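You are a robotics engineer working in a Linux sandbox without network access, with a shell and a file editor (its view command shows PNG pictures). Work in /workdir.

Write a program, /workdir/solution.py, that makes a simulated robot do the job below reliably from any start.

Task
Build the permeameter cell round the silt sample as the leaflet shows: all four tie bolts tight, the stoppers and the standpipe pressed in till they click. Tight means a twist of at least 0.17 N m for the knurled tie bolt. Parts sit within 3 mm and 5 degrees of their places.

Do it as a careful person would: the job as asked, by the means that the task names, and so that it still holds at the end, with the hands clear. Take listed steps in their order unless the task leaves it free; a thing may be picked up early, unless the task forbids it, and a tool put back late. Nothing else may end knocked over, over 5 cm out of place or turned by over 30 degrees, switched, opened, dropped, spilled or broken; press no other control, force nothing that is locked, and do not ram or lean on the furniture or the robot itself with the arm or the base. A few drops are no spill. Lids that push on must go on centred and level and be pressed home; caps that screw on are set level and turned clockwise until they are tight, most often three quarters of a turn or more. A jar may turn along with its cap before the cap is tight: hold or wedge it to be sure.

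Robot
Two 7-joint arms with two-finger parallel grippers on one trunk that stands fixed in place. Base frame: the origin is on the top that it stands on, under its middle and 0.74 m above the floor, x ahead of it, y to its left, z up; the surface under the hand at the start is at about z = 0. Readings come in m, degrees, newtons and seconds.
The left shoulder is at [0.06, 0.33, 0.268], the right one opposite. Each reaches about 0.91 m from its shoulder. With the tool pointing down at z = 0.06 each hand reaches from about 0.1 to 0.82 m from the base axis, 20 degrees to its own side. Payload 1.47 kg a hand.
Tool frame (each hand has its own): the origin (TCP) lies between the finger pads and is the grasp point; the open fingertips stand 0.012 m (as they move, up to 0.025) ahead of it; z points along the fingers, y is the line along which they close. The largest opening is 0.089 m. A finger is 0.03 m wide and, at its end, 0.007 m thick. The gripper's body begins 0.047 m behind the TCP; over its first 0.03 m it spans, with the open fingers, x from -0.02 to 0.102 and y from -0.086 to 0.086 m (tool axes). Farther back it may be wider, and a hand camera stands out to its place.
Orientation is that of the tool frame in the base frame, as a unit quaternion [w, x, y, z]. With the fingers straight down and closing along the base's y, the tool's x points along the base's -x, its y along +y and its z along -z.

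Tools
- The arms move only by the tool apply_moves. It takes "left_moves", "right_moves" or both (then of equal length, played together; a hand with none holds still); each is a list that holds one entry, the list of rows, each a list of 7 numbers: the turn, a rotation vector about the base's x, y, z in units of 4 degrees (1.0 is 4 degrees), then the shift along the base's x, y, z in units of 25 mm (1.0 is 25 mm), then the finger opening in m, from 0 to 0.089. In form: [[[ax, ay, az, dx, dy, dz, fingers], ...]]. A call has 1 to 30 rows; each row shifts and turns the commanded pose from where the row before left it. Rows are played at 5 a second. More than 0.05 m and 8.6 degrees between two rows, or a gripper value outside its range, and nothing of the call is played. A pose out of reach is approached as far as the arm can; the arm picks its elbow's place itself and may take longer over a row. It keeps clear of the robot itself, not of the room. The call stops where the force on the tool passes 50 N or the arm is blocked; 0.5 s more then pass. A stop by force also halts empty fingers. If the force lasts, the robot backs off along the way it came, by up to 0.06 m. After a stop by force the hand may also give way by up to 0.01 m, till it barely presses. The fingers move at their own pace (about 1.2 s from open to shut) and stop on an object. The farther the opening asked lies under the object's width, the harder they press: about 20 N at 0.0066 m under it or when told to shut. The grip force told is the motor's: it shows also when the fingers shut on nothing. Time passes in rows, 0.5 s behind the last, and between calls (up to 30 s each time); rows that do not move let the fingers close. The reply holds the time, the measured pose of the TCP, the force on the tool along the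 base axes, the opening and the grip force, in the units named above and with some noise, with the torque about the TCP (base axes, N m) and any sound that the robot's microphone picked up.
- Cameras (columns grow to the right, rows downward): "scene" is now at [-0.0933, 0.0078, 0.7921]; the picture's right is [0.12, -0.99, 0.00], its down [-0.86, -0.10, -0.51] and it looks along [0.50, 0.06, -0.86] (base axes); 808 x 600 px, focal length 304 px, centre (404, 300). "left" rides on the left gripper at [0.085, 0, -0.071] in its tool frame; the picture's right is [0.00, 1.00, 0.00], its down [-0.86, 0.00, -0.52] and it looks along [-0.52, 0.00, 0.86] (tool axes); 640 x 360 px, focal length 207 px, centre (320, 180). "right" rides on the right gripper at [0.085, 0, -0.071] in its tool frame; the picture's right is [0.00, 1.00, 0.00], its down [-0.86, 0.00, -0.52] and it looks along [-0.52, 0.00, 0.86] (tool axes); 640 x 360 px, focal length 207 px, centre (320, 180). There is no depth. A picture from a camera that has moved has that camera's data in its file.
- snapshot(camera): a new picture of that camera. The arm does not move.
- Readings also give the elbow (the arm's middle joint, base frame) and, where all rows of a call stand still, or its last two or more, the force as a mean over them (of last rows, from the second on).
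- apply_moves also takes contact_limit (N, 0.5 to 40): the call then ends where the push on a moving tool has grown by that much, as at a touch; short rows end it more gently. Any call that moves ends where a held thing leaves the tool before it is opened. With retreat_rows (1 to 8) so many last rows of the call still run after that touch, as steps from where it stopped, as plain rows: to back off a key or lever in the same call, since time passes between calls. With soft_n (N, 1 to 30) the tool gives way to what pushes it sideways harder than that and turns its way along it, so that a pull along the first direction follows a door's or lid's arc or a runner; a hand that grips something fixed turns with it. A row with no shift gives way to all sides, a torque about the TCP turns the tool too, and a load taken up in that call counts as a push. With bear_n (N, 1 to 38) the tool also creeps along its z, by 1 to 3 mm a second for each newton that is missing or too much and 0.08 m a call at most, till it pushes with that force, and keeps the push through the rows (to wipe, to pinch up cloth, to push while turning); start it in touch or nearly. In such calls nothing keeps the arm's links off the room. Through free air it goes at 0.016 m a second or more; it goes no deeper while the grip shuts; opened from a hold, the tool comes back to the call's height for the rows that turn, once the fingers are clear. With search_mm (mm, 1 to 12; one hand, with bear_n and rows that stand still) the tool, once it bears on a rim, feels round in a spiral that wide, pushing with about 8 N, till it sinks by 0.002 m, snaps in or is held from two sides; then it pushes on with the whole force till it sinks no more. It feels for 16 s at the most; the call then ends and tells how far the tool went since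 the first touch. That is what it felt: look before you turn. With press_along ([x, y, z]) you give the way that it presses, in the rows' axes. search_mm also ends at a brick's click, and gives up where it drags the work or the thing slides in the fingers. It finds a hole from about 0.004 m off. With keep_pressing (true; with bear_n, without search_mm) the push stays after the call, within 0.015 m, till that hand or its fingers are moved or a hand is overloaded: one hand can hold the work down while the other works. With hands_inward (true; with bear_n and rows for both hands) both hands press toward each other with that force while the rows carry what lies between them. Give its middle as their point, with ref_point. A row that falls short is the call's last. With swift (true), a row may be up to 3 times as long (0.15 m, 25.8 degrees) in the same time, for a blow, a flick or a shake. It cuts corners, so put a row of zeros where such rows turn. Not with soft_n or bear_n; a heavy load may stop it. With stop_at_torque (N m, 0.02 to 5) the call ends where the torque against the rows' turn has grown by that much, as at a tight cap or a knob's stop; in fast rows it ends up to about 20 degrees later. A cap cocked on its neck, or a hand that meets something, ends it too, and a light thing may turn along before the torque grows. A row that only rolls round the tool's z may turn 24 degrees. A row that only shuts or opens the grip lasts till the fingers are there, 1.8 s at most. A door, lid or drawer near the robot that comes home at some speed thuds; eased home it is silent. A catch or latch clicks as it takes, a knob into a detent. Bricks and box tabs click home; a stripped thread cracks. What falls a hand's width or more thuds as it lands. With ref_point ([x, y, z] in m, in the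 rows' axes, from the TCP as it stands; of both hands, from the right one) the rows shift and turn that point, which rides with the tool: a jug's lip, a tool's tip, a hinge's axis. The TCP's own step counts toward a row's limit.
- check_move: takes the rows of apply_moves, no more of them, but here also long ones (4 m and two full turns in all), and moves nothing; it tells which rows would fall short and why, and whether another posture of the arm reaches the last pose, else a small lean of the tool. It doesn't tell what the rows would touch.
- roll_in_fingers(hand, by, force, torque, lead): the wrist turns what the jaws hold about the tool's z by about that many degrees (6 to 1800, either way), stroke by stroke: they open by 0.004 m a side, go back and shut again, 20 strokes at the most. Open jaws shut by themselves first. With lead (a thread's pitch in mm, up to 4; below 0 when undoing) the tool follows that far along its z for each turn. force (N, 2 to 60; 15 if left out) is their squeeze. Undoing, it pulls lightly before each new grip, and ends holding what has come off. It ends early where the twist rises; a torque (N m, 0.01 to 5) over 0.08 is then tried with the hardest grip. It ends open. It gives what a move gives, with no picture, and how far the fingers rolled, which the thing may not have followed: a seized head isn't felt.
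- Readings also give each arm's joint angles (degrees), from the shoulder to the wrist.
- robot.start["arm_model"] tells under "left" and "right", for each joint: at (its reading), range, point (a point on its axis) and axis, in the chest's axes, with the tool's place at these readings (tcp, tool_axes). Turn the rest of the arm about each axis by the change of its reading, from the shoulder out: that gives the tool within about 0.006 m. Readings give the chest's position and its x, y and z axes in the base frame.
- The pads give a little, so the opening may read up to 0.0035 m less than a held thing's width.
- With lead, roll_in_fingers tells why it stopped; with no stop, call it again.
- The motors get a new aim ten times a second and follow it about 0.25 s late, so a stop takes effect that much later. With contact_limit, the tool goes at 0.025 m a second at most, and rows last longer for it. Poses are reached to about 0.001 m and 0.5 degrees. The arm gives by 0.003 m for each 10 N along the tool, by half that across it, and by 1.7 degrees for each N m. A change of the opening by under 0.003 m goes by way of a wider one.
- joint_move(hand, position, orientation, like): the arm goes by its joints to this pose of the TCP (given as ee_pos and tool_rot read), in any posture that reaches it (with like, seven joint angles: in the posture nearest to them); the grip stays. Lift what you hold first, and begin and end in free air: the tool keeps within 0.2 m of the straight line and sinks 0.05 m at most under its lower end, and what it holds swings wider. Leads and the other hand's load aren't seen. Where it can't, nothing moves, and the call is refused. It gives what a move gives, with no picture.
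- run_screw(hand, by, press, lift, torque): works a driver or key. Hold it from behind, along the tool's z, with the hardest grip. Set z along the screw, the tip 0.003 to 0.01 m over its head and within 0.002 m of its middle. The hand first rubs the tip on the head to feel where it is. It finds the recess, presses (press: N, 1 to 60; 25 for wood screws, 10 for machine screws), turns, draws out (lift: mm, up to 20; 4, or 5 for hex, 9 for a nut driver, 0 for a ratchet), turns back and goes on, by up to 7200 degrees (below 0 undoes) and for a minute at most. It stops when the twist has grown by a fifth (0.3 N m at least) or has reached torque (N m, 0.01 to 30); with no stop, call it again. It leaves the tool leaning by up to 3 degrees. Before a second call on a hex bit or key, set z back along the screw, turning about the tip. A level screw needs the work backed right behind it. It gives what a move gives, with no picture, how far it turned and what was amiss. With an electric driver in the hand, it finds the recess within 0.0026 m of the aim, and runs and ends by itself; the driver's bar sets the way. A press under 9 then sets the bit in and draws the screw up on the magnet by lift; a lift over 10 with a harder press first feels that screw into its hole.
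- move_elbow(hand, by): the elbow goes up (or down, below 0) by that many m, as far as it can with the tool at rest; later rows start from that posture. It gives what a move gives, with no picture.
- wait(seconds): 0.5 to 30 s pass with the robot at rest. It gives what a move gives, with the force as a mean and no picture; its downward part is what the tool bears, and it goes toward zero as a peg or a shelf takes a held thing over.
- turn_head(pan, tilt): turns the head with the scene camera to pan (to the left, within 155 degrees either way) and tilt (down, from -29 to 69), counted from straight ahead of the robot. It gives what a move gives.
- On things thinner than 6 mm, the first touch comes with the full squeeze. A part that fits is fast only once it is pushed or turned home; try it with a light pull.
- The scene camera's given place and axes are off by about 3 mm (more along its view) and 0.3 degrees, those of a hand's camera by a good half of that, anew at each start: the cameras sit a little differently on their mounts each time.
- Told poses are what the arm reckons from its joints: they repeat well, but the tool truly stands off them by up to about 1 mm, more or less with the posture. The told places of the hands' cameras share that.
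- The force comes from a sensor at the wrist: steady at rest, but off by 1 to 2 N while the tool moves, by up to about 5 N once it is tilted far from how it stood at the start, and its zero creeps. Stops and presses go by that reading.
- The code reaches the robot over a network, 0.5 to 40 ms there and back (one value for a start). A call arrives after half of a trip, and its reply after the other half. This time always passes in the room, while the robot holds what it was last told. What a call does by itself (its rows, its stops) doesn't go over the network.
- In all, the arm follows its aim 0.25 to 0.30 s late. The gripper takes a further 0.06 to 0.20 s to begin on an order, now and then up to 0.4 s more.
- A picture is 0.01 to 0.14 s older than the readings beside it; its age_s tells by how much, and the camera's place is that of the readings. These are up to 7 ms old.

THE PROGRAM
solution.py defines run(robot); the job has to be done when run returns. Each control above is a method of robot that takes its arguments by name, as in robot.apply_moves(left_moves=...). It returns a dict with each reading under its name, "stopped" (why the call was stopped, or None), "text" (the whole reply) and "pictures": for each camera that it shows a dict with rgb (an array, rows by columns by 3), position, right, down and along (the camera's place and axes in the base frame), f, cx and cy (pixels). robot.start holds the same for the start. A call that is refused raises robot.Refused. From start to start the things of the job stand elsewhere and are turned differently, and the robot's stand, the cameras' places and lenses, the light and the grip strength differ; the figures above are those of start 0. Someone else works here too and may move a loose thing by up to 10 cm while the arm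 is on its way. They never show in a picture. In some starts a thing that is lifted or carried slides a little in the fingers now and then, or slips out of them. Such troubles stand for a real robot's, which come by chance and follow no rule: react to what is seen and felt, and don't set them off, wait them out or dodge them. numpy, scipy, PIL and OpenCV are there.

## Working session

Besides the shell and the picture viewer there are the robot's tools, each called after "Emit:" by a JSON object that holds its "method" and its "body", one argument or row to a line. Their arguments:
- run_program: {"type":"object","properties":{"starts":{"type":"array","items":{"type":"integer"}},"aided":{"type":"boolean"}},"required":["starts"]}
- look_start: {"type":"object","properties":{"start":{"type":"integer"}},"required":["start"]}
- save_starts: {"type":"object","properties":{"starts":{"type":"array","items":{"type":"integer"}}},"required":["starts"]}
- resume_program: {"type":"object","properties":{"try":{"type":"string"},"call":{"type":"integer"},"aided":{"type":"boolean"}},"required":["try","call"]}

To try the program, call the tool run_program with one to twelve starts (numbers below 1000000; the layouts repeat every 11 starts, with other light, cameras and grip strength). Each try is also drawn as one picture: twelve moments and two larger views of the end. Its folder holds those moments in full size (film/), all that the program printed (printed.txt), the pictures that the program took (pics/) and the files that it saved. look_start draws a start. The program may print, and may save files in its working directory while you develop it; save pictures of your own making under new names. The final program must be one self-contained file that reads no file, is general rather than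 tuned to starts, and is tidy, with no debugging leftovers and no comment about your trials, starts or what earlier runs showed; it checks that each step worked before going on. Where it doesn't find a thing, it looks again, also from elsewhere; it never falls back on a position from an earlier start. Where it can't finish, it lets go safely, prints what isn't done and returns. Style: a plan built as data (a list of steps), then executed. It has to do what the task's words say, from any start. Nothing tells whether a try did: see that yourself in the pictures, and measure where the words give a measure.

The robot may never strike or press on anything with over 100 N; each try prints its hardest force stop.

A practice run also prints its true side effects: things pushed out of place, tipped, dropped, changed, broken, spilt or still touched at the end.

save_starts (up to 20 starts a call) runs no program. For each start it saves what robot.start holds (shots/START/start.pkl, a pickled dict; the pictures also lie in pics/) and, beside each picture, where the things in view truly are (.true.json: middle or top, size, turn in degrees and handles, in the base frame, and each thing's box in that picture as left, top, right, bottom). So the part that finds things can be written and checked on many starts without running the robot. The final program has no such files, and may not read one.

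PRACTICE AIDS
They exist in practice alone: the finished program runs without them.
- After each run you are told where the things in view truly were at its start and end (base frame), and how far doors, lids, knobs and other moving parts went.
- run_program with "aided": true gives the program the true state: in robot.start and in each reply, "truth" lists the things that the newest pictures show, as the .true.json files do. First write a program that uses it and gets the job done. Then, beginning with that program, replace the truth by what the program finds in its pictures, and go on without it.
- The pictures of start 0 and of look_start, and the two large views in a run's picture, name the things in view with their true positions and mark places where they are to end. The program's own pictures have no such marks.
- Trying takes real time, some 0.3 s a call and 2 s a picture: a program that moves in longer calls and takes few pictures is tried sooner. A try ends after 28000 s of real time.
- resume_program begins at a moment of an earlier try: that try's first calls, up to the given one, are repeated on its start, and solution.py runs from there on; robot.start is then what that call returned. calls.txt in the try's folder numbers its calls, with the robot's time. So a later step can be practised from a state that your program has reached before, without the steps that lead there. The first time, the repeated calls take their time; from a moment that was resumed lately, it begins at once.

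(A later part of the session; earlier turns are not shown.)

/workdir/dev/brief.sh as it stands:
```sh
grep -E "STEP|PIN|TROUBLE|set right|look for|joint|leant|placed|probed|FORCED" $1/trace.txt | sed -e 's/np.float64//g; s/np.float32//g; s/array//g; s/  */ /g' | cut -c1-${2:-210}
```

```bash
cd /workdir/dev; cat p3_job.py | head -480
```

```text
# ---------------------------------------------------------------- the bench

CLEARANCE = 15
LOW_PARTS, TALL_PARTS = 62, 160         # the heights of what may stand anywhere
LEAFLET = Solid(pose_at(288, lean_y=-32) @ pose_at(x=-100), -100, 280, 100, 700)      # the room left to its stand
EASIEST_FIRST = [HEAD, RING, STONE, STOPPER, BUSH, BOLT, PIPE, GASKET, SPRING, COLLAR]


@dataclass(eq=False)
class Thing:
    part: Part
    pose: np.ndarray
    sure: bool = True           # whether its height and lean are known
    failed: tuple = ()          # the places at which a hand did not get it
    step: "Step" = None         # the step that built it in

    @property
    def body(self):
        return self.part.body(self.pose)

    @property
    def middle(self):
        return self.part.middle(self.pose)

    @property
    def is_askew(self):
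        return tilt_of(self.pose) > 3

    @property
    def is_stored(self):
        return abs(self.pose[2, 3] - self.part.stored_at) < 2.5 and not self.is_askew

    @property
    def is_plain(self):
        """Whether it should be easy to take."""
        return self.is_stored and not self.failed

    @property
    def is_taken_across(self):
        """Whether a hand takes it by its level diameter as it lies, instead of leaning as it does."""
        return self.part is not HEAD and tilt_of(self.pose) > (55 if self.part is GASKET else 3)

    @property
    def width(self):
        """Its width between the fingers."""
        return self.part.width + 2 * self.part.aside * self.is_taken_across

    @property
    def opening(self):
        """How far the fingers open round it."""
        if self.is_askew:
            return self.width + (9 if len(self.failed) % 2 else 18)
        return self.width + (self.part.room if self.is_plain else 7)

    def hands_on(self, yaw):
        """The hands that may take it at a yaw; one that lies on its side also aslant, round its axis."""
        part, (*place, _, lean_x, lean_y) = self.part, numbers_of(self.pose)
        if self.is_taken_across:
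            uphill = self.pose[:3, :2] @ self.pose[2, :2] / np.linalg.norm(self.pose[2, :2])
            x, y, z = self.middle - 7 * uphill
            tips = [pose_at(x, y, max(z, 7.6), yaw) @ pose_at(lean_x=lean) @ pose_at(z=-7)
                    for lean in ((0, 22, -22) if tilt_of(self.pose) > 70 else (0,))]
        else:
            height = part.tips if self.is_stored else max(part.tips, -1.5 if self.is_askew else 0.6)
            tips = [pose_at(*place, yaw, lean_x, lean_y) @ pose_at(y=part.aside, z=height, lean_y=part.lean)]
        return [numbers_of(tip @ pose_at(z=tips_ahead(self.width)), yaw) for tip in tips]

    def misfit(self, hand):
        """A measure of how poor a hold that hand would get: skew or aslant on a round part."""
        if self.is_taken_across:
            skew = wrap(hand[3] - bearing(self.pose[:2, 2]), 180) * np.linalg.norm(self.pose[:2, 2])
            return skew ** 2 / 3 + 2 * np.linalg.norm(hand[4:])
        return 0.0


def turned(hand, other):
    """A measure, in degrees, of how differently two hands are turned."""
    return abs(hand[3] - other[3]) + 2 * np.linalg.norm(hand[4:] - other[4:])


def bodies(things):
    return [s for thing in things for s in thing.body]


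def nearest(values, value):
    return min(values, key=lambda v: abs(v - value))


def row_yaw(things):
    """The direction of the line that some things stand on."""
    places = np.array([thing.pose[:2, 3] for thing in things])
    return bearing(np.linalg.svd(places - places.mean(0))[2][0])


class Bench:
    """What is known to stand on the bench."""

    def __init__(self, base):
        self.cell, self.loose, self.rack, self.rims = [Thing(BASE, base)], [], [], []
        self.tray_yaw, self.homes = None, []        # homes: the things as they were first found in the trays

    @property
    def base(self):
        return self.cell[0].pose

    def built(self, part):
        return next((thing for thing in self.cell if thing.part is part), None)

    def lying(self, part):
        return [thing for thing in self.loose if thing.part is part]

    def solids(self, without=None):
        """The bodies of all things but one; a bolt is left out with its rack."""
        things = [thing for thing in self.cell + self.loose if thing is not without]
        return bodies(things) + ([] if without and without.part is BOLT else self.rack)

    def shift_cell(self, thing, pose):
        """Takes a new pose of a thing of the cell, and of all that was built on it."""
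        shift = pose @ inverse(thing.pose)
        for other in self.cell[self.cell.index(thing):]:
            other.pose = shift @ other.pose

    @property
    def plate(self):
        """The uppermost plate of the cell."""
        return self.built(HEAD) or self.cell[0]

    def sight_cell(self, view, blocks=()):
        """Takes the pose of the cell's plate from a view; returns whether it shows about where it was."""
        plate = self.plate
        blocks = [*blocks, *bodies(self.cell[self.cell.index(plate) + 1:])]
        spread = (2, 2, 0.05, 1 if plate.part is HEAD else 0.4, 0, 0)
        found = fit([view], plate.part, plate.pose, spread, blocks, (4.0, 3.0, 2.0, 1.5))
        note("cell", plate.part.name, numbers_of(found.pose)[:4], numbers_of(inverse(plate.pose) @ found.pose)[:4], round(found.match, 2), round(found.seen, 2))
        if found.match > 0.55:
            self.shift_cell(plate, pose_at(*found.pose[:2, 3], plate.pose[2, 3], yaw_of(found.pose)))
        return found.match > 0.55

    def take_inventory(self, looks, wanted):
        """Finds the wanted parts in the trays, from groups of views, each with its middle."""
        self.loose, self.rims = [], [rim for views, middle in looks for rim in find_rims(views, middle)]
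        for part in sorted(wanted, key=EASIEST_FIRST.index):
            known = self.solids(Thing(part, None))
            hits = [(*hit, views) for views, middle in looks
                    for hit in search(views, part, part.stored_at, middle, 240, known, in_tray=True)]
            found = []
            for score, pose, views in sorted(hits, key=lambda hit: -hit[0]):
                if score > 0.68 and len(found) < wanted[part] and all(apart(pose, t.pose) > 1.5 * part.radius for t in found):
                    height = fit(views, part, pose, STANDING, known).pose[2, 3]
                    found.append(Thing(part, pose, sure=abs(height - part.stored_at) < 4.5))
                    note("   found", part.name, round(score, 2), pose[:2, 3], round(height - part.stored_at, 1))
            self.loose += found
            if all(home.part is not part for home in self.homes):
                self.homes += map(replace, found)
            self.infer_holders()

    def infer_holders(self):
        """Takes the bolts' rack and the direction of the gaskets' rest from the parts that they hold."""
        bolts, gaskets = ([thing for thing in self.lying(part) if thing.is_stored] for part in (BOLT, GASKET))
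        if len(bolts) >= max(2, len(self.rack)):
            self.rack = [Solid(pose_at(*bolt.pose[:2, 3], 0, row_yaw(bolts)), 0, 131, 27, 12) for bolt in bolts]
        if len(gaskets) == 2 and self.tray_yaw is None:
            self.tray_yaw = row_yaw(gaskets)

    def is_vacant(self, middles, without=None):
        """Whether a part's middle can be at some points, beside all that is known."""
        others = [thing.middle for thing in self.cell + self.loose if thing is not without]
        return np.all([LEAFLET.gap(middles) > 5] + [s.gap(middles) > -4 for s in self.solids(without)]
                      + [np.linalg.norm(middles - other, axis=-1) > 12 for other in others], axis=0)

    def has_room(self, thing, pose):
        """Whether a thing can be in a pose, without reaching into anything that is known."""
        part = thing.part
        core = apply(pose, np.vstack([spots(share * part.height, 0.7 * part.solids[-1].half_x) for share in (0.2, 0.8)]))
        overlaps = [-s.gap(core).min() for s in self.solids(thing)] + [-LEAFLET.gap(core).min() - 12]
        return self.is_vacant(part.middle(pose), thing) and max(overlaps) < 3

    def resting_places(self, part, around):
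        """Where a part may have come to rest: round a point on the bench or in a tray, or on the cell."""
        places = [grid(around, 171, {2, max(2, part.stored_at - 2)}, 3)]
        for s in bodies(self.cell) if apart(pose_at(*around), self.base) < 240 else ():
            top = grid(s.pose[:2, 3], np.hypot(s.half_x, s.half_y or 0), [s.top], 3)
            places.append(top[s.gap(top) < 1])
        places = np.vstack(places)
        return places[self.is_vacant(places + [0, 0, min(part.radius, part.height / 2)], Thing(part, None))]

    def free_spots(self, part):
        """Poses on the floor of the trays that parts have left, and that have room for this one."""
        spots = [home.pose for home in self.homes if home.part.stored_at == TRAY_FLOOR and home.part.radius > part.radius - 8]
        return [spot for spot in spots if all(s.gap(apply(spot, (0, 0, 8))) > min(part.radius + 8, 50) for s in self.solids())]

    def crowding(self, hand, opening, without=None):
        """A measure of how near a hand comes to things; zero where it is well clear."""
        shell = apply(pose_at(*hand), hand_shell(opening))
        gaps = np.array([s.gap(shell).min() for s in [*self.solids(without), *self.rims, OUTLET.moved(self.base), LEAFLET]])
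        return np.sum(np.maximum(0.0, 10 - gaps) ** 2 + 150 * (gaps < 1)) + 20 * min(0.0, shell[:, 2].min()) ** 2

    def clear_heights(self, hands, points, floor, extra):
        """For some places of a hand: how high it must be for points that ride with it to pass over all things."""
        riding = np.array([apply(pose_at(*hand[:2], 0, *hand[3:]), points) for hand in hands])
        under = np.full(riding.shape[:2], float(floor))
        for s in self.solids():
            near = s.gap(riding * [1, 1, 0] + [0, 0, s.top]) < CLEARANCE
            under[near] = np.maximum(under[near], s.top + extra)
        return (under - riding[..., 2]).max(1) + CLEARANCE

    def way(self, start, goal, points, floor, extra):
        """Places on a way that rises straight up, keeps clear of all things by an extra, and comes straight down."""
        count = int(np.ceil(max(np.hypot(*(goal - start)[:2]) / 30, (abs(goal - start)[3:]).sum() / 7.9, 1)))
        places = np.linspace(start, goal, 3 * count + 1)
        heights = maximum_filter1d(self.clear_heights(places, points, floor, extra), 9, mode="nearest")
        heights[[0, -1]] = np.maximum(heights[[0, -1]], (start[2], goal[2]))
        places[:, 2] = np.minimum(np.maximum.accumulate(heights), np.maximum.accumulate(heights[::-1])[::-1])
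        places[:, 2] = maximum_filter1d(places[:, 2], 3, mode="nearest")
        return [*places[::3], *[goal] * int(places[-1, 2] > goal[2])]


# ---------------------------------------------------------------- the job

SIDES = {"right": -1, "left": 1}
TRAY_MIDDLES = [(470, -280), (470, 280)]                # ahead of the robot, and to the left of the base
OTHER_MIDDLES = [(470, -110), (470, 110), (600, -280), (600, 280), (470, -390), (470, 390)]
ROUND_LOOKS = [(90, -40), (30, 65), (-85, 5)]           # places of the hand: ahead of a middle, and outward
PARKED = (480, 330, 330)
NUDGES = [(1.2, 0), (-1.2, 0), (0, 1.2), (0, -1.2), (2.4, 0), (-2.4, 0), (0, 2.4), (0, -2.4)]
THREAD_PITCH, STROKE, TORQUE = 1.0, 300, 0.24
TRIES = 12


@dataclass
class Load:
    """A part in a hand."""
    arm: Arm
    thing: Thing
    grasp: np.ndarray           # where the hand took it
    taken: np.ndarray           # its pose in the hand then
    gripped: float              # the length of it that then lay between the fingers
    shown: float = 0.0          # how far below that the camera then showed it
    slid: float = 0.0           # how far it has slid down since

    @property
    def pose(self):
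        return self.taken @ pose_at(z=-self.slid)

    @property
    def origin(self):
        return (self.arm.pose @ self.pose)[:3, 3]

    @property
    def points(self):
        return np.vstack([s.faces() for s in self.thing.part.body(self.pose)])

    @property
    def sag(self):
        """The extra clearance that it needs, should it slide as far as the fingers can still hold it."""
        return max(0.0, self.gripped - self.slid + 4 - CLEARANCE)

    @property
    def righting_lean(self):
        """How far the hand must lean for the part to fall onto its foot when it is let go."""
        part, tilt = self.thing.part, np.degrees(np.arctan2(self.pose[0, 2], self.pose[2, 2]))
        safe = np.degrees(np.arctan2(2 * part.radius, part.height)) - 22
        tilt -= 180 * (part.reversible and tilt > 72)
        return np.clip(np.clip(tilt, -safe, safe) - tilt, -30, 65)

    def is_held(self):
        fits = abs(self.arm.width - self.thing.width) < (9 if self.thing.is_askew else 2.5)
        return fits and self.arm.reading("gripper_force") > 3

    def slide_in(self, view):
        return slide_of(view, self.thing.part, self.arm.pose @ self.taken)

    def watch(self, view):
        slid = self.slide_in(view) - self.shown
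        self.slid = slid if slid > 1.8 else 0.0
        note("slid", round(slid, 1))


class Job:
    def __init__(self, robot):
        self.robot, self.todo = robot, list(PLAN)
        self.arms = {side: Arm(robot, side) for side in SIDES}
        self.bench = self.active = self.load = self.lost_at = None

    # ---- getting about

    def use(self, side):
        """The arm of that side, with the other out of its way."""
        if self.active and self.active.side != side:
            self.park(self.active)
        self.active = self.arms[side]
        return self.active

    def side_of(self, place):
        return "left" if place[1] > self.bench.base[1, 3] else "right"

    def side_for(self, thing):
        """The side that a thing is taken from: its own, or near the cell that of its tray."""
        home = next((home for home in self.bench.homes if home.part is thing.part), thing)
        return self.side_of(0.8 * thing.middle + 0.2 * home.middle)

    def park(self, arm):
        x, out, z = PARKED
        self.travel(arm, np.array([x, SIDES[arm.side] * out + self.bench.base[1, 3], z, arm.home_yaw, 0, 0]), floor=TALL_PARTS)

    def leap(self, arm, goal):
        """Takes an empty hand by its joints, well over all things, to above a place."""
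        height = max(TALL_PARTS, *(s.top for s in self.bench.solids())) + 85
        if arm.aim[2] < height - 5:
            arm.move(at_least(arm.aim, height))
        arm.leap(at_least(goal, height))

    def travel(self, arm, goal, opening=None, floor=LOW_PARTS):
        """Goes to the goal over all that is in the way; a load is carried low, so that it can't fall far."""
        points, extra = np.vstack([hand_shell(arm.opening), hand_shell(opening or arm.opening)]), 0.0
        if self.load:
            points, floor, extra = np.vstack([points, self.load.points]), TRAY_RIM, self.load.sag
        elif arm.is_wound or np.hypot(*(goal - arm.aim)[:2]) > 140:
            self.leap(arm, goal)
        arm.move(*self.bench.way(arm.aim, goal, points, floor, extra), opening=opening, still=2)

    def look_from(self, arm, hand, floor=LOW_PARTS):
        """A view from a place, or from as near it as leaves the hand reach and room."""
        hand = shifted(hand, *arm.strain(hand))
        while self.bench.crowding(hand, arm.opening):
            hand = shifted(hand, z=20)
        self.travel(arm, hand, floor=floor)
        return arm.view()

    def look_at(self, arm, point, distance, yaw):
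        place = point - apply(pose_at(yaw=yaw), CAMERA_AT + distance * CAMERA_ALONG)
        return self.look_from(arm, np.array([*place, yaw, 0, 0]))

    def look_round(self, middle):
        """Views of the bench round a place, from three sides."""
        arm = self.use(self.side_of(middle))
        places = [(np.clip(middle[0] + x, 370, 640), middle[1] + SIDES[arm.side] * out) for x, out in ROUND_LOOKS]
        return [self.look_from(arm, np.array([*place, 220, arm.home_yaw, 0, 0]), TALL_PARTS) for place in places]

    def awkwardness(self, arm, hand, opening, without=None):
        """A measure of how little room and reach a hand has at a place, and of how far it is turned."""
        strain = np.linalg.norm(arm.strain(hand))
        return self.bench.crowding(hand, opening, without) + 2 * strain + abs(hand[3] - arm.home_yaw - 5) / 100

    def best_yaw(self, arm, hand_at, opening, yaws, without=None):
        return min(yaws, key=lambda yaw: self.awkwardness(arm, hand_at(yaw), opening, without))

    @staticmethod
    def yaws(arm, along=None, most=90):
        """The yaws that a hand may work at; with along, only those that lay its x along that direction."""
        if along is None:
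            return list(arm.home_yaw + np.arange(-most, most + 1, 7.5))
        turn = wrap(along - arm.home_yaw, 180)
        return [arm.home_yaw + t for t in (turn - 180, turn, turn + 180) if abs(t) < 125]

    # ---- finding things

    def locate_base(self):
        """Finds the base roughly."""
        views = [View(picture) for picture in self.robot.start["pictures"].values()] if self.active is None else []
        for pan in (None, 0, 20, -20):
            if pan is not None:
                for arm in self.arms.values():
                    arm.move(np.array([*arm.aim[:2], PARKED[2], *arm.aim[3:]]),
                             np.array([*np.multiply(PARKED, (1, SIDES[arm.side], 1)), arm.home_yaw, 0, 0]))
                self.robot.turn_head(pan=pan, tilt=60)
                views = [View(self.robot.snapshot(camera=c)["pictures"][c]) for c in ("scene", *SIDES)]
            fits = [found for found in map(find_base, views) if found]
            if fits:
                return max(fits, key=lambda f: f.match).pose
        raise Trouble("the base does not show")

    def prepare(self, step):
        """Finds the base, and with its help how each hand's camera truly sits."""
        self.bench = Bench(self.locate_base())
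        for arm in self.arms.values():
            self.park(arm)
        for side in SIDES:
            arm, views = self.use(side), []
            for distance, turn in ((300, 0), (220, 90), (220, -90)):
                views.append(self.look_at(arm, apply(self.bench.base, (0, 0, 25)), distance, arm.home_yaw + turn))
                found = find_base(views[-1])
                self.bench.cell[0].pose = found.pose if found else self.bench.base
            arm.mount, self.bench.cell[0].pose = calibrate(views)
            note("calibrated", side, arm.mount, numbers_of(self.bench.base))

    def wanted(self):
        """How many parts of each kind are still to be fetched."""
        return Counter(step.part for step in self.todo if step.part and step is not self.bench.cell[-1].step)

    def lacks(self, part):
        return len(self.bench.lying(part)) < self.wanted()[part]

    def middles(self, places):
        return [np.array([x, self.bench.base[1, 3] + y]) for x, y in places]

    def survey(self, step=None):
        """Finds the parts that are still to be built in: in the trays, else anywhere."""
        middles = sorted(self.middles(TRAY_MIDDLES), key=lambda m: self.side_of(m) != self.active.side)
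        looks = [(self.look_round(middle), middle) for middle in middles]
        self.bench.take_inventory(looks, self.wanted())
        for middle in [*middles, *self.middles(OTHER_MIDDLES)]:
            missing = sorted(filter(self.lacks, self.wanted()), key=lambda part: -part.height)
            if missing:
                views = looks.pop(0)[0] if looks else self.look_round(middle)
                for part in missing:
                    self.look_for(part, views, middle)

    def look_for(self, part, views, middle):
        """Finds parts of a kind that lie out of their places, and makes sure of them from nearer by."""
        known, tried = self.bench.solids(Thing(part, None)), []
        hits = find_astray(views, part, self.bench.resting_places(part, middle), known, 40)
        note("look for", part.name, middle, [(round(s, 2), part.middle(p), round(tilt_of(p))) for s, p in hits[:4]])
        for thing in (Thing(part, pose) for score, pose in hits if score > 0.33):
            is_new = all(np.linalg.norm(thing.middle - other) > 15 for other in tried)
            if self.lacks(part) and len(tried) < 3 and is_new and self.bench.has_room(thing, thing.pose):
                tried.append(thing.middle)
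                if self.pin_down(thing):
                    self.bench.loose.append(thing)
                    self.bench.infer_holders()

    def pin_down(self, thing):
        """Takes a thing's height and lean too, from three sides; returns whether it is there."""
        part, known = thing.part, self.bench.solids(thing)
        arm = self.use(self.side_for(thing))
        views = [self.look_at(arm, thing.middle + [0, 0, part.height / 2], 175, arm.home_yaw + turn) for turn in (-75, 0, 75)]
        foot = max(0.0, thing.middle[2] - part.height / 2)
        hits = find_astray(views, part, grid(thing.middle, 12, np.arange(max(0.0, foot - 24), foot + 8, 3), 3), known)
        note("pinned", part.name, [(round(s, 2), part.middle(p), round(tilt_of(p))) for s, p in hits[:3]])
        for score, pose in hits:
            if score > 0.47 and self.bench.has_room(thing, pose):
                thing.pose, thing.sure = levelled(views, part, pose, known), True
                return True
        return False

    def find(self, part):
        """Looks for a part that was lost: near where it last was, then everywhere."""
        if self.lost_at is not None and self.lacks(part):
            middle, self.lost_at = self.lost_at, None
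            self.look_for(part, self.look_round(middle), middle)
            if self.lacks(part):
                self.survey()
        elif not self.bench.lying(part):
            self.survey()
        if not self.bench.lying(part):
            raise Missing(f"no {part.name} is to be seen")

    def watch_cell(self, arm, view):
        """Takes the pose of the cell from a view past the load; where it is gone, looks for it."""
        plate = self.bench.plate
        if self.bench.sight_cell(view, self.load.thing.part.body(arm.pose @ self.load.pose)):
            return
        for turn in (0, 70, -70):
            view = self.look_at(arm, apply(plate.pose, (0, 0, 25)), 260 - self.load.pose[2, 3], arm.home_yaw + turn)
            fits = find_head(view, plate.pose[2, 3]) if plate.part is HEAD else [find_base(view)]
            if fits and fits[0] and fits[0].match > 0.5:
                self.bench.shift_cell(plate, facing(fits[0].pose, plate.pose))
                break
        raise Trouble(f"the {plate.part.name} is not where it was")

    # ---- taking things

    def grasp_for(self, thing, near=None):
        """Where a hand takes a thing, and how awkward that is; with near, turned about as that hand is."""
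        arm = self.arms[self.side_for(thing)]

        def cost(hand):
            failures = sum(turned(hand, failed) < 40 for failed in thing.failed)
            return self.awkwardness(arm, hand, thing.opening, thing) + thing.misfit(hand) + 150 * failures ** 2

        along = {HEAD: yaw_of(thing.pose), GASKET: self.bench.tray_yaw if thing.is_stored else None}
        yaws = self.yaws(arm, along.get(thing.part), 90 if thing.is_plain else 120)
        best = min((hand for yaw in yaws for hand in thing.hands_on(yaw)),
                   key=lambda hand: cost(hand) if near is None else turned(hand, near))
        return best, cost(best)

    def approach(self, thing):
        """Brings a hand over a thing, and takes its place anew from there; returns whether it is still there."""
```

```bash
cd /workdir/dev; sed -n 480,949p p3_job.py
```

```text
        """Brings a hand over a thing, and takes its place anew from there; returns whether it is still there."""
        known = self.bench.solids(thing)
        for _ in range(2):
            if not thing.sure and not self.pin_down(thing):
                break
            arm = self.use(self.side_for(thing))
            self.travel(arm, shifted(self.grasp_for(thing)[0], z=55), thing.opening)
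            if thing.is_askew:
                return True
            views, part = [arm.view()], thing.part if thing.is_stored else thing.part.astray
            hits = search(views, part, thing.pose[2, 3], thing.pose[:2, 3], 14, known)
            score, pose = max([*hits, evidence(views, part, thing.pose, known)], key=lambda hit: hit[0])
            note("close look", part.name, round(score, 2), numbers_of(pose)[:4], round(apart(pose, thing.pose), 1), self.grasp_for(thing))
            thing.sure = score > 0.35 and apart(pose, thing.pose) < 4
            if thing.sure:
                thing.pose = pose
                return True
        return False

    def reach_round(self, arm, hand, width):
        """Feels down to the place for a grip; returns how far short of it the fingers have to shut."""
        if arm.feel(arm.aim[2] - hand[2], 4):
            arm.move(shifted(arm.aim, z=tips_ahead(width) - tips_ahead(arm.opening) + 0.5))
        return arm.aim[2] - hand[2]

    def pose_in_hand(self, arm, thing):
        """A thing's pose between fingers that have shut on it, which centres it and sets it straight."""
        if thing.is_askew:
            return inverse(arm.pose) @ thing.pose
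        numbers = numbers_of(thing.pose)
        numbers[3] = self.bench.tray_yaw if thing.part is RING and self.bench.tray_yaw is not None else arm.aim[3]
        x, _, z, yaw, _, lean = numbers_of(inverse(arm.pose) @ pose_at(*numbers))
        return pose_at(x, -thing.part.aside, z, yaw, 0, lean)

    def take_up(self, part):
        """Takes up a part of that kind as it lies: a stray one first, else the handiest."""
        self.find(part)
        thing = min(self.bench.lying(part), key=lambda t: (len(t.failed) + 3 * t.is_stored, round(self.grasp_for(t)[1] / 20),
                                                           apart(t.pose, self.bench.base)))
        if not self.approach(thing):
            self.bench.loose.remove(thing)
            self.lost_at = thing.middle[:2]
            raise Trouble(f"the {part.name} is not where it was")
        arm = self.active
        grasp = self.grasp_for(thing, arm.aim)[0]
        gripped = max(s.top for s in thing.body) + tips_ahead(thing.width) - grasp[2]
        thing.sure, thing.failed = False, (*thing.failed, grasp)
        arm.align(shifted(grasp, z=min(gripped + 8, 55)), (0, 0, 0))
        short = self.reach_round(arm, grasp, thing.width)
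        if short > (15 if thing.is_askew else max(min(6, gripped - 2), gripped - 12)):
            raise Trouble(f"the fingers met something on their way round the {part.name}")
        arm.set_opening(thing.width - part.squeeze)
        load = Load(arm, thing, arm.aim.copy(), self.pose_in_hand(arm, thing), gripped - short)
        if not load.is_held():
            arm.set_opening(thing.opening)
            raise Trouble(f"the fingers did not get the {part.name}")
        self.load = load
        self.bench.loose.remove(thing)
        load.shown = 0.0 if thing.is_askew else load.slide_in(arm.view())
        note("taken", numbers_of(load.taken), arm.width, "shown", round(load.shown, 1))
        arm.move(shifted(arm.aim, z=25), pace=10)

    def set_right(self):
        """Lets a load that is askew fall onto its foot on a free spot."""
        load, arm, thing = self.load, self.load.arm, self.load.thing
        points = np.vstack([hand_shell(arm.opening), load.points])

        def hand_at(spot, yaw):
            turn = pose_at(yaw=yaw) @ pose_at(lean_y=load.righting_lean)
            height = TRAY_FLOOR - apply(turn, points)[:, 2].min()
            return numbers_of(pose_at(*spot[:2, 3] - thing.part.middle(turn @ load.pose)[:2], height) @ turn, yaw)

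        def yaws_at(spot):
            if load.righting_lean > 20 and thing.part is not HEAD:      # the wrist has room only on the outer side
                return arm.home_yaw - SIDES[arm.side] * np.array([75, 90])
            return self.yaws(arm, yaw_of(spot) if thing.part is HEAD else None)

        choices = [(spot, hand_at(spot, yaw)) for spot in self.bench.free_spots(thing.part) for yaw in yaws_at(spot)]
        if not choices:
            raise Trouble(f"there is no room to set the {thing.part.name} right")
        spot, hand = min(choices, key=lambda choice: self.awkwardness(arm, choice[1], thing.opening))
        note("set right", spot[:2, 3], load.righting_lean, hand, self.awkwardness(arm, hand, thing.opening))
        self.travel(arm, shifted(hand, z=12))
        self.check_load()
        arm.feel(50, 4)
        arm.play(arm.rows_at_rest(6, thing.width + 18))
        self.load = None
        self.bench.loose.append(Thing(thing.part, spot, sure=False))

    def fetch(self, part):
        """Gets a part of that kind upright in a hand."""
        for _ in range(4):
            if self.load is None:
                self.take_up(part)
            if not self.load.thing.is_askew:
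                return
            self.set_right()
        raise Trouble(f"the {part.name} does not stay upright")

    # ---- placing things

    def seat_of(self, step):
        """The pose that a step's part is to end in."""
        plate = self.bench.built(step.on).pose
        return pose_at(*apply(plate, (*step.seat[:2], 0))[:2], step.seat[2], yaw_of(plate))

    def hand_for(self, step, yaw):
        """Where the hand stands when its load is on the seat."""
        load = self.load
        seat = pose_at(*self.seat_of(step)[:3, 3], yaw + yaw_of(load.pose))
        return numbers_of(seat @ inverse(load.pose), yaw)

    def check_load(self):
        if not self.load.is_held():
            raise Trouble(f"the {self.load.thing.part.name} slipped out of the fingers")

    def bring(self, step):
        """Fetches the step's part and lines it up over its seat."""
        self.fetch(step.part)
        load, arm, part = self.load, self.load.arm, step.part

        def yaws():
            return self.yaws(arm, yaw_of(self.seat_of(step)) - yaw_of(load.pose) if part in (HEAD, RING) else None)

        yaw = self.best_yaw(arm, lambda y: self.hand_for(step, y), part.width + part.room, yaws())
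        self.travel(arm, shifted(self.hand_for(step, yaw), z=step.entry + load.sag))
        self.check_load()
        view = arm.view()
        load.watch(view)
        self.watch_cell(arm, view)
        arm.align(shifted(self.hand_for(step, nearest(yaws(), yaw)), z=step.entry + load.sag - 6), load.pose[:3, 3])
        note("lined up", self.load.origin - self.seat_of(step)[:3, 3])
        return arm

    def lower(self, step, limit, proud, beyond):
        """Feels the load down to its seat, and round about where it stays more than proud over it.

        Returns whether it is surely down: one that has slid in the fingers only seems to stay up.
        """
        load, arm, stops = self.load, self.load.arm, []
        middle = pose_at(*arm.aim)

        def sink(nudge):
            if stops:
                above = shifted(arm.aim, z=3)
                arm.move(above, np.array([*apply(middle, (*nudge, 0))[:2], *above[2:]]))
            arm.feel(load.origin[2] - step.seat[2] + beyond + load.slid * (beyond > 0), limit)
            self.check_load()
            if not stops and load.origin[2] - step.seat[2] > proud:
                load.watch(arm.view())
            note("lowered", bool(arm.reply["stopped"]), round(load.origin[2] - step.seat[2], 1), arm.reading("force"))
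            return load.origin[2] - step.seat[2]

        for nudge in [(0, 0), *NUDGES]:
            over = sink(nudge)
            if over < proud:
                return over + load.slid < proud
            stops.append((over + 0.8 * any(nudge), nudge))
        if sink(min(stops)[1]) > proud + max(8, load.gripped):
            raise Trouble(f"the {step.part.name} does not go down to its seat")
        return False

    def let_go(self, step):
        """Opens the fingers, and counts the part to the cell."""
        self.load.arm.set_opening(self.load.thing.width + step.part.room)
        self.load = None
        self.bench.cell.append(Thing(step.part, self.seat_of(step), step=step))

    def strike_off(self, place=None):
        """Counts the part last let go as lost, at its seat or at a place; it may have knocked the open stack."""
        seat = self.bench.cell.pop().pose[:2, 3]
        self.lost_at = seat if place is None else place
        if np.linalg.norm(self.lost_at - seat) < 150 and self.bench.cell[-1].step and not self.bench.built(HEAD):
            self.todo.insert(0, Step("check the stack", Job.check_stack))

    def is_placed(self, step):
        return self.bench.cell[-1].step is step

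    def looks_seated(self, thing):
        """Rises from a part that was set down, and looks whether it sits right."""
        arm, part = self.active, thing.part
        clear = thing.pose[2, 3] + max(part.tips + 45, part.height + 10) + tips_ahead(part.width)
        arm.move(at_least(arm.aim, clear), pace=15, still=2)
        found = fit([arm.view()], part, thing.pose, (3, 3, 0.05, 3 * (part is HEAD), 0, 0))
        note("placed", part.name, numbers_of(inverse(thing.pose) @ found.pose)[:4], round(found.match, 2), round(found.seen, 2))
        off, turn = apart(found.pose, thing.pose), wrap(yaw_of(found.pose) - yaw_of(thing.pose))
        if part is HEAD and found.match > 0.6:
            thing.pose = pose_at(*found.pose[:2, 3], thing.pose[2, 3], yaw_of(found.pose))
        return found.match > 0.45 and off < 2.5 and abs(turn) < 3

    def over_top(self, thing):
        """Brings the fingertips over a thing's top; returns the hand's height at which they should meet it."""
        arm, part = self.active, thing.part
        hand = np.array([*thing.pose[:2, 3], thing.pose[2, 3] + part.height + tips_ahead(part.feeler), arm.aim[3], 0, 0])
        arm.move(at_least(arm.aim, hand[2] + 14), shifted(hand, z=14), opening=part.feeler, still=3)
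        return hand[2]

    def probe(self, thing, beyond=4.0):
        """Feels for a thing's top; returns how far over its place that is, or None if nothing is met."""
        arm, height = self.active, self.over_top(thing)
        met = arm.feel(14 + beyond, 2.5)
        over = arm.pose[2, 3] - height
        arm.move(shifted(arm.aim, z=12))
        note("probed", thing.part.name, met, round(over, 1))
        return over if met and over > -3 else None

    def centre(self, step):
        """Pushes a part toward the middle of its seat, with the fingers on either side of it."""
        arm, part, seat = self.active, step.part, self.seat_of(step)
        width = part.width if part is HEAD else 2 * part.radius

        def hand_at(yaw):
            return np.array([*seat[:2, 3], seat[2, 3] + part.tips + tips_ahead(width), yaw, 0, 0])

        yaws = self.yaws(arm, yaw_of(seat)) if part is HEAD else [y for y in self.yaws(arm) if 65 < abs(y - arm.aim[3]) < 115]
        hand = hand_at(self.best_yaw(arm, hand_at, width + 12, yaws, self.bench.cell[-1]))
        self.travel(arm, shifted(hand, z=part.height - part.tips + 14), width + 12)
        if self.reach_round(arm, hand, width) < 6:
            hand, across = arm.aim, apply(pose_at(yaw=hand[3]), (0, 0.8, 0))
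            arm.set_opening(width + 0.5)
            arm.move(shifted(hand, *across), shifted(hand, *-across), hand)
            arm.set_opening(width + 12)

    def settle(self, step, felt_down):
        """Makes sure that the part last set down is on its seat, and helps it there."""
        thing = self.bench.cell[-1]
        for helped in range(5):
            looks_right = self.looks_seated(thing)
            if looks_right and felt_down:
                return
            is_spared = looks_right and thing.part is BUSH      # a push on a bush would rock the loose head plate
            over = self.probe(thing, 0.0) if is_spared else self.probe(thing)
            if over is None and not is_spared:
                break
            if (over or 0) < 1.8 and (looks_right or helped > 1):
                return
            self.centre(step)
            felt_down = False
        self.strike_off()
        raise Trouble(f"the {thing.part.name} is not on its seat")

    # ---- the kinds of step

    def set_down(self, step, sure=True, **feeling):
        felt_down = False
        if not self.is_placed(step):
            self.bring(step)
            felt_down = self.lower(step, **feeling)
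            self.let_go(step)
        self.settle(step, sure and felt_down)

    def stack(self, step):
        """Sets a part down on the one before."""
        self.set_down(step, limit=3, proud=2.8, beyond=3)

    def drop_round(self, step):
        """Lets a gasket down over a stone, till the inner finger rests on that, and drops it round it."""
        self.set_down(step, sure=False, limit=3, proud=17, beyond=0)

    def set_in(self, step):
        """Sets a bush in its hole, without pushing on the loose head plate."""
        self.set_down(step, limit=2, proud=2.2, beyond=-0.3)

    def insert(self, step):
        """Passes a bolt through its bush into its socket."""
        if not self.is_placed(step):
            self.bring(step)
            self.lower(step, limit=2.5, proud=12, beyond=3)
            self.let_go(step)
        elif self.probe(self.bench.cell[-1]) is None:
            self.strike_off()
            raise Trouble("the bolt is not in its socket")

    def plug(self, step):
        """Presses a part into its port till it clicks."""
        if not self.is_placed(step):
            arm = self.bring(step)
            arm.clicked = False
            self.lower(step, limit=3, proud=8, beyond=0)
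            for force, options in ((7, {}), (11, {"search_mm": 3})):
                if not arm.clicked:
                    arm.bear(force, **options)
                    note("pressed", force, arm.clicked, self.load.origin - self.seat_of(step)[:3, 3], arm.reading("force"))
            if not arm.clicked and self.load.origin[2] - step.seat[2] > 4:
                raise Trouble(f"the {step.part.name} does not enter its port")
            self.let_go(step)
        arm, thing = self.active, self.bench.cell[-1]
        if not arm.clicked:
            self.over_top(thing)
            arm.feel(17, 3)
            arm.bear(22)
        if not self.looks_seated(thing) or not arm.clicked:
            over = self.probe(thing)
            if over is None:
                self.strike_off()
            if over is None or over > 1.5:
                arm.clicked = False
                raise Trouble(f"the {step.part.name} is not home")

    # ---- the bolts

    def bolt_at(self, corner):
        return next(thing for thing in self.bench.cell if thing.part is BOLT and thing.step.seat[:2] == corner)

    def grip_on(self, bolt):
        """The place of the hand that holds a bolt's knob."""
        return np.array([*bolt.pose[:2, 3], bolt.pose[2, 3] + BOLT.tips + tips_ahead(BOLT.width)])

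    def reach_knob(self, bolt):
        """Brings the open fingers round a bolt's knob."""
        arm, grip = self.active, self.grip_on(bolt)
        if arm.is_wound:
            self.leap(arm, np.array([*grip, arm.home_yaw, 0, 0]))
        if np.linalg.norm(grip - arm.aim[:3]) > 4:
            hand = np.array([*grip, arm.mid_wrist + np.clip(arm.wrist_angle, -100, 100), 0, 0])
            arm.move(at_least(arm.aim, grip[2] + 28), shifted(hand, z=28), opening=BOLT.width + BOLT.room)
            if arm.feel(28, 5):
                raise Trouble("the fingers met something on their way round a knob")
        return arm

    def run_down(self, step):
        """Spins a bolt down to the step's height with long strokes, and feels that it has got there."""
        bolt = self.bolt_at(step.seat[:2])
        way = bolt.pose[2, 3] - step.seat[2]
        strokes = int(np.ceil(way / THREAD_PITCH * 360 / STROKE - 0.1))
        for _ in range(strokes):
            arm, turn, grip = self.reach_knob(bolt), way / THREAD_PITCH * 360 / strokes, self.grip_on(bolt)
            start = np.array([*grip, arm.mid_wrist + turn / 2, 0, 0])
            rows = arm.rows_to(np.array([*grip, arm.aim[3], 0, 0])) + arm.rows_to(start)
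            rows += arm.rows_at_rest(1, BOLT.width - BOLT.squeeze) + arm.rows_to(start - [0, 0, way / strokes, turn, 0, 0])
            stopped = arm.play(rows + arm.rows_at_rest(1, BOLT.width + 7))
            arm.take_stock(0.5)
            if stopped:
                arm.set_opening(BOLT.width + BOLT.room)
                raise Trouble(f"the stroke was stopped ({stopped})")
            bolt.pose = pose_at(z=-way / strokes) @ bolt.pose
        if way > 2:
            over = self.probe(bolt)
            if over is None:
                raise Trouble("the knob is not to be felt")
            if over > 2.5:
                bolt.pose = pose_at(z=over - 1) @ bolt.pose
                raise Trouble("the bolt did not go down as it was turned")

    def tighten(self, step):
        """Goes round the bolts crosswise, a little at a time, till each is tight and the others stay so."""
        tight = 0
        for corner in islice(cycle(CORNERS), 32):
            bolt = self.bolt_at(corner)
            arm = self.reach_knob(bolt)
            arm.reply = self.robot.roll_in_fingers(hand=arm.side, by=240, lead=THREAD_PITCH, torque=TORQUE)
            arm.take_stock()
            arm.opening, rolled = arm.width, arm.reply["fingers rolled"]
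            bolt.pose = pose_at(z=-THREAD_PITCH * rolled / 360) @ bolt.pose
            note("tightened", corner, rolled, arm.reply["stopped"], round(bolt.pose[2, 3], 1))
            tight = 0 if "torque" not in str(arm.reply["stopped"]) else tight + 1 if rolled < 35 else 1
            if tight == len(CORNERS):
                self.bench.built(HEAD).pose[2, 3] = step.seat[2]
                return
        raise Trouble("the bolts do not come tight")

    # ---- when things go wrong

    def recover(self, step):
        """Takes stock of what the working hand holds, and lifts it clear."""
        arm = self.active
        if arm:
            arm.take_stock()
            arm.play(arm.rows_at_rest(4))
            if step.part and self.load and not self.load.is_held():
                place, source = self.load.origin[:2], self.load.thing.middle[:2]
                self.let_go(step)
                if apart(pose_at(*place), self.bench.cell[-1].pose) > 15:      # else it may have dropped onto its seat
                    self.strike_off(0.75 * place + 0.25 * source)
            if not self.load and arm.reading("gripper_force") > 3:
                arm.set_opening(arm.width + 8)
            arm.play(arm.rows_to(shifted(arm.aim, z=20), 10))
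            arm.take_stock()

    def check_stack(self, step):
        """Has the step of the stack's top part checked again, unless something is felt to lie on that."""
        arm, top = self.active, self.bench.cell[-1]

        def hand_at(yaw):
            return np.array([*top.pose[:2, 3], top.pose[2, 3] + top.part.height + tips_ahead(top.part.feeler), yaw, 0, 0])

        yaw = self.best_yaw(arm, hand_at, top.part.feeler, self.yaws(arm), top)
        self.travel(arm, shifted(hand_at(yaw), z=70), top.part.feeler)
        self.bench.sight_cell(arm.view())
        arm.move(shifted(hand_at(yaw), z=70))
        if not arm.feel(66, 2.5):
            self.todo.insert(1, top.step)

    def put_back(self):
        """Puts what is held back where it was taken from."""
        arm, thing = self.load.arm, self.load.thing
        self.travel(arm, shifted(self.load.grasp, z=thing.part.height))
        arm.feel(thing.part.height + 2, 3)
        arm.set_opening(thing.opening)
        self.load = None

    def withdraw(self, step):
        """Puts back what is held, and gets the working hand clear."""
        if self.load:
            self.put_back()
        if self.active:
            self.park(self.active)

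    def work_off(self):
        """Takes the steps to do in their order, till none is left or one has failed too often."""
        failures = Counter()
        while self.todo and failures[step := self.todo[0]] < TRIES:
            try:
                note("STEP", step.words)
                step.action(self, step)
                self.todo.remove(step)
            except (Trouble, self.robot.Refused) as trouble:
                print(f"{step.words}: {trouble}")
                note("TROUBLE", trouble)
                failures[step] += getattr(trouble, "weight", 1)
                self.recover(step)

    def carry_out(self):
        self.work_off()
        left, self.todo = self.todo, [Step("withdraw", Job.withdraw)]
        self.work_off()
        print("Not done: " + ", ".join(step.words for step in left) if left else "The cell is built.")


# ---------------------------------------------------------------- the plan

@dataclass(frozen=True, eq=False)
class Step:
    words: str
    action: Callable
    part: Part = None           # the part that the step builds in
    on: Part = BASE             # the plate in whose axes its seat is given
    seat: tuple = (0, 0, 0)     # x and y in those axes, and the height over the bench
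    entry: float = 20           # how far over the seat the part arrives


def at_corners(words, action, height, **more):
    return [Step(f"{words} {k}", action, on=HEAD, seat=(*corner, height), **more) for k, corner in enumerate(CORNERS, 1)]


PLAN = [
    Step("find the base", Job.prepare),
    Step("find the parts", Job.survey),
    Step("lay the lower stone", Job.stack, STONE, seat=(0, 0, 21)),
    Step("put on the lower gasket", Job.drop_round, GASKET, seat=(0, 0, 25), entry=25),
    Step("stand the sample ring", Job.stack, RING, seat=(0, 0, 30)),
    Step("lay the upper stone", Job.stack, STONE, seat=(0, 0, 82)),
    Step("put on the upper gasket", Job.drop_round, GASKET, seat=(0, 0, 86), entry=25),
    Step("stand the spring", Job.stack, SPRING, seat=(0, 0, 95), entry=16),
    Step("put on the collar", Job.stack, COLLAR, seat=(0, 0, 91), entry=54),
    Step("put on the head plate", Job.stack, HEAD, seat=(0, 0, 130.8)),
    *at_corners("set in bush", Job.set_in, 140.5, part=BUSH),
    *chain(*zip(at_corners("put in bolt", Job.insert, 30.8, part=BOLT, entry=139),
                at_corners("start bolt", Job.run_down, 26.7))),
    *at_corners("snug bolt", Job.run_down, 26.0),
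    *at_corners("draw down bolt", Job.run_down, 25.4),
    Step("tighten the bolts", Job.tighten, seat=(0, 0, 129.9)),
    Step("press in stopper 1", Job.plug, STOPPER, HEAD, (-PORT_PITCH, 0, 158), entry=23),
    Step("press in stopper 2", Job.plug, STOPPER, HEAD, (PORT_PITCH, 0, 158), entry=23),
    Step("press in the standpipe", Job.plug, PIPE, HEAD, (0, 0, 158), entry=38),
]


def run(robot):
    Job(robot).carry_out()
```

```bash
cd /workdir/runs; for s in 3032 3036; do echo == $s; sh ../dev/brief.sh 035_start$s 200 | tail -32; done; cat ../dev/x13.py
```

```text
== 3032
12 t29 r joint {'position': [0.48, -0.3666741024064224, 0.33], 'orientation': [0.0, 1.0, 2.83276944882399e-16, 0.0], 'like': [43.76211646690862, -15.792695300434143, -42.37951682084202, 111.8459349671
14 t33 l joint {'position': [0.4945558737520733, -0.03667410240642236, 0.245], 'orientation': [0.0, 1.0, -6.123233995736766e-17, -0.0], 'like': [44.47290956846866, 18.695749838958506, -5.1909226968133
 # STEP find the parts
22 t49 l joint {'position': [0.56, 0.2035819508426955, 0.245], 'orientation': [0.0, 1.0, -6.123233995736766e-17, -0.0], 'like': [43.931279177960946, 9.54438113833887, -32.00695980221053, 104.156024202
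 # STEP lay the lower stone
37 t81 r joint {'position': [0.5880836972003073, -0.28313564456332035, 0.245], 'orientation': [0.0, 0.9978589232386035, 0.06540312923014327, 0.0], 'like': [42.21540666998071, 14.142144895646252, -41.5
 # placed porous stone [-1.08 0.15 -0. 0. ] 0.76 1.0
 # STEP drop
54 t102 r joint {'position': [0.42103908328767314, -0.3758159014446887, 0.245], 'orientation': [0.0, 0.9978589232386035, 0.06540312923014327, 0.0], 'like': [39.69743027085805, -28.546416280657493, -40
 # FORCED DROP cell spring [ 453.35 -134.57 0. ]
 # STEP get cell spring
 # look for cell spring [ 453.35 -134.57] [((0.8), ([ 469.08, -191.53, 22.95]), 32), ((0.8), ([ 469.25, -191.4 , 23.48]), 31), ((0.8), ([ 469.46, -191.34, 23.91]), 31), ((0.64), ([ 468.81, -191.59, 21
 # set right [ 588.08 -283.14] 7.097630100286004 [ 592.39 -282.02 42.88 -172.5 0.93 -7.04] 0.025
 # STEP drop
 # FORCED DROP rubber gasket [ 384.81 -116.43 0. ]
 # STEP get rubber gasket
 # look for rubber gasket [ 384.81 -116.43] [((0.94), ([ 382.12, -121.45, 14.01]), 26), ((0.94), ([ 382.04, -121.43, 13.78]), 26), ((0.94), ([ 382.04, -121.43, 13.8 ]), 26), ((0.94), ([ 381.95, -121.4
 # TROUBLE there is no room to set the rubber gasket right
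 # STEP get rubber gasket
 # TROUBLE there is no room to set the rubber gasket right
 # STEP get rubber gasket
 # TROUBLE there is no room to set the rubber gasket right
 # STEP get rubber gasket
 # TROUBLE there is no room to set the rubber gasket right
 # STEP get rubber gasket
 # TROUBLE there is no room to set the rubber gasket right
 # STEP get rubber gasket
 # TROUBLE there is no room to set the rubber gasket right
 # STEP get rubber gasket
 # TROUBLE there is no room to set the rubber gasket right
 # STEP withdraw
151 t289 r joint {'position': [0.48, -0.36714510886037893, 0.33], 'orientation': [0.0, 1.0, 2.83276944882399e-16, 0.0], 'like': [43.75788058994138, -15.79654604258036, -42.430899598768434, 111.8374491
== 3036
 # look for rubber gasket [ 589.29 -293.67] [((0.87), ([ 566.2 , -275.17, 6.47]), 1), ((0.87), ([ 566.23, -275.21, 6.61]), 1), ((0.87), ([ 566.24, -275.18, 6.61]), 1), ((0.87), ([ 566.23, -275.19, 6.5
 # STEP drop
 # FORCED DROP porous stone [ 549.33 -131.65 0. ]
 # STEP get porous stone
 # look for porous stone [ 549.33 -131.65] [((0.72), ([480.62, -90.11, 29.38]), 4), ((0.71), ([481.5 , -90.47, 31.48]), 10), ((0.69), ([481.06, -90.24, 31.33]), 12), ((0.69), ([481.37, -90.04, 31.19])
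408 t869 r joint {'position': [0.6193438527940277, -0.12604385966468493, 0.245], 'orientation': [0.0, 0.7933533402912352, -0.6087614290087207, 0.0], 'like': [39.943928382731364, 26.492030260141146, -2
416 t886 r joint {'position': [0.6168383460308632, -0.11954042065869032, 0.245], 'orientation': [0.0, 0.9978589232386036, 0.06540312923014285, 0.0], 'like': [40.189022862875156, 26.22945628260834, -25
 # STEP drop
430 t907 r joint {'position': [0.5935668523868518, -0.2977598682613729, 0.245], 'orientation': [0.0, 0.7933533402912352, -0.6087614290087207, 0.0], 'like': [41.593953412164474, 15.5777995155698, -43.0
438 t924 r joint {'position': [0.5952229640745627, -0.31584766486939486, 0.245], 'orientation': [0.0, 0.9978589232386036, 0.06540312923014285, 0.0], 'like': [41.21635993528903, 16.046515099421043, -44
 # FORCED DROP rubber gasket [ 549.71 -108.47 0. ]
 # STEP get rubber gasket
 # look for rubber gasket [ 549.71 -108.47] [((0.89), ([ 550.59, -116.5 , 22.74]), 46), ((0.81), ([ 547.81, -117.46, 18.93]), 40), ((0.8), ([ 547.84, -116.58, 19.8 ]), 36), ((0.78), ([ 548.8 , -116.36
 # TROUBLE the right hand did not arrive (out of reach)
 # STEP get rubber gasket
 # TROUBLE the right hand did not arrive (out of reach)
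 # STEP get rubber gasket
 # TROUBLE the right hand did not arrive (out of reach)
 # STEP get rubber gasket
 # TROUBLE the right hand did not arrive (out of reach)
 # STEP get rubber gasket
 # TROUBLE the right hand did not arrive (out of reach)
 # STEP get rubber gasket
 # TROUBLE the right hand did not arrive (out of reach)
 # STEP get rubber gasket
 # TROUBLE the right hand did not arrive (out of reach)
 # STEP withdraw
 # TROUBLE the right hand did not arrive (out of reach)
 # STEP withdraw
 # TROUBLE the right hand did not arrive (out of reach)
 # STEP withdraw
509 t1075 r joint {'position': [0.48, -0.41838575924518095, 0.33], 'orientation': [0.0, 1.0, -1.6081226496766364e-16, 0.0], 'like': [43.37259073734518, -15.60464279389312, -48.16263032986304, 110.4883

import builtins
TRIES=7
def print(*a,**k): builtins.print(*a,**k) if k else None
class Tester(Job):
    def wanted(self):
        return Counter(s.part for s in self.todo if s.part and s in PLAN and s is not self.bench.cell[-1].step)
    def recover(self,step):
        self.count+=1; Job.recover(self,step)
    def take_up(self,part):
        self.find(part); hid=[t for t in self.bench.lying(part) if part is GASKET and t.is_stored and self.tilt!=0 and self.had]
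        if len(hid)==len(self.bench.lying(part)): hid=[]
        for t in hid: t.part=replace(GASKET)
        try: Job.take_up(self,part); self.had|=part is GASKET
        finally:
            for t in hid: t.part=GASKET
            t=[t for t in self.bench.lying(part) if t.failed]+([self.load.thing] if self.load else [])
            if t and self.tilt is None: self.tilt=(round(tilt_of(t[0].pose)),round(t[0].middle[2]))
    def drop(self,step):
        self.fetch(step.part); arm=self.active; r=self.rng; part=step.part
        sign=np.sign(-self.bench.base[1,0]); out=r.uniform(-0.4,0.9)*part.radius
        p=(sign*(75+out),r.uniform(-60,60),0) if r.random()<0.7 else (sign*r.uniform(20,75),r.choice([-1,1])*(58+out),0)
        p=apply(self.bench.base,p); yaw=arm.home_yaw+r.uniform(-60,60)
        hand=numbers_of(pose_at(p[0],p[1],r.uniform(50,65),yaw+yaw_of(self.load.pose))@inverse(self.load.pose),yaw)
        self.travel(arm,hand); arm.set_opening(part.width+14); note('FORCED DROP',part.name,p)
        self.load=None; self.lost_at=p[:2]; self.count=0; self.tilt=None
    def get(self,step):
        self.fetch(step.part); self.out.append(f'{step.part.name.split()[-1]}{self.tilt}:{self.count}'); note('GOT',self.out[-1]); self.put_down()
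    def put_down(self):
        arm,load=self.active,self.load; part=load.thing.part
        spot=min(self.bench.free_spots(part) or [load.thing.pose],key=lambda s:apart(s,load.thing.pose)); yaw=arm.home_yaw
        pose=pose_at(*spot[:2,3],TRAY_FLOOR,yaw+yaw_of(load.pose)); hand=numbers_of(pose@inverse(load.pose),yaw)
        self.travel(arm,shifted(hand,z=25)); arm.feel(27,3); arm.set_opening(part.width+part.room); self.load=None
        self.bench.loose.append(Thing(part,pose_at(*pose[:3,3]),sure=part is not GASKET))
def run(robot):
    spy=_SPY[0]=Spy(robot); job=Tester(spy); job.out=[]; job.had=False; job.count=0; job.tilt=0
    r=job.rng=np.random.default_rng(int(np.asarray(robot.start['pictures']['scene']['rgb']).sum())%2**31)
    parts=[[GASKET,SPRING,STONE,RING,COLLAR][k] for k in r.choice(5,7,p=[.6,.2,.08,.06,.06])]
    extra=[s for p in parts for s in (Step('drop',Tester.drop,p),Step('get '+p.name,Tester.get,p))]
    job.todo[3:3]=extra+[Step('stop',lambda j,st: j.todo.__setitem__(slice(1,None),[]))]
    try: job.carry_out()
    finally: spy.dump(); builtins.print(' '.join(job.out),len(job.out),'of',len(parts),parts[len(job.out)].name if len(job.out)<len(parts) else '',job.tilt)
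```

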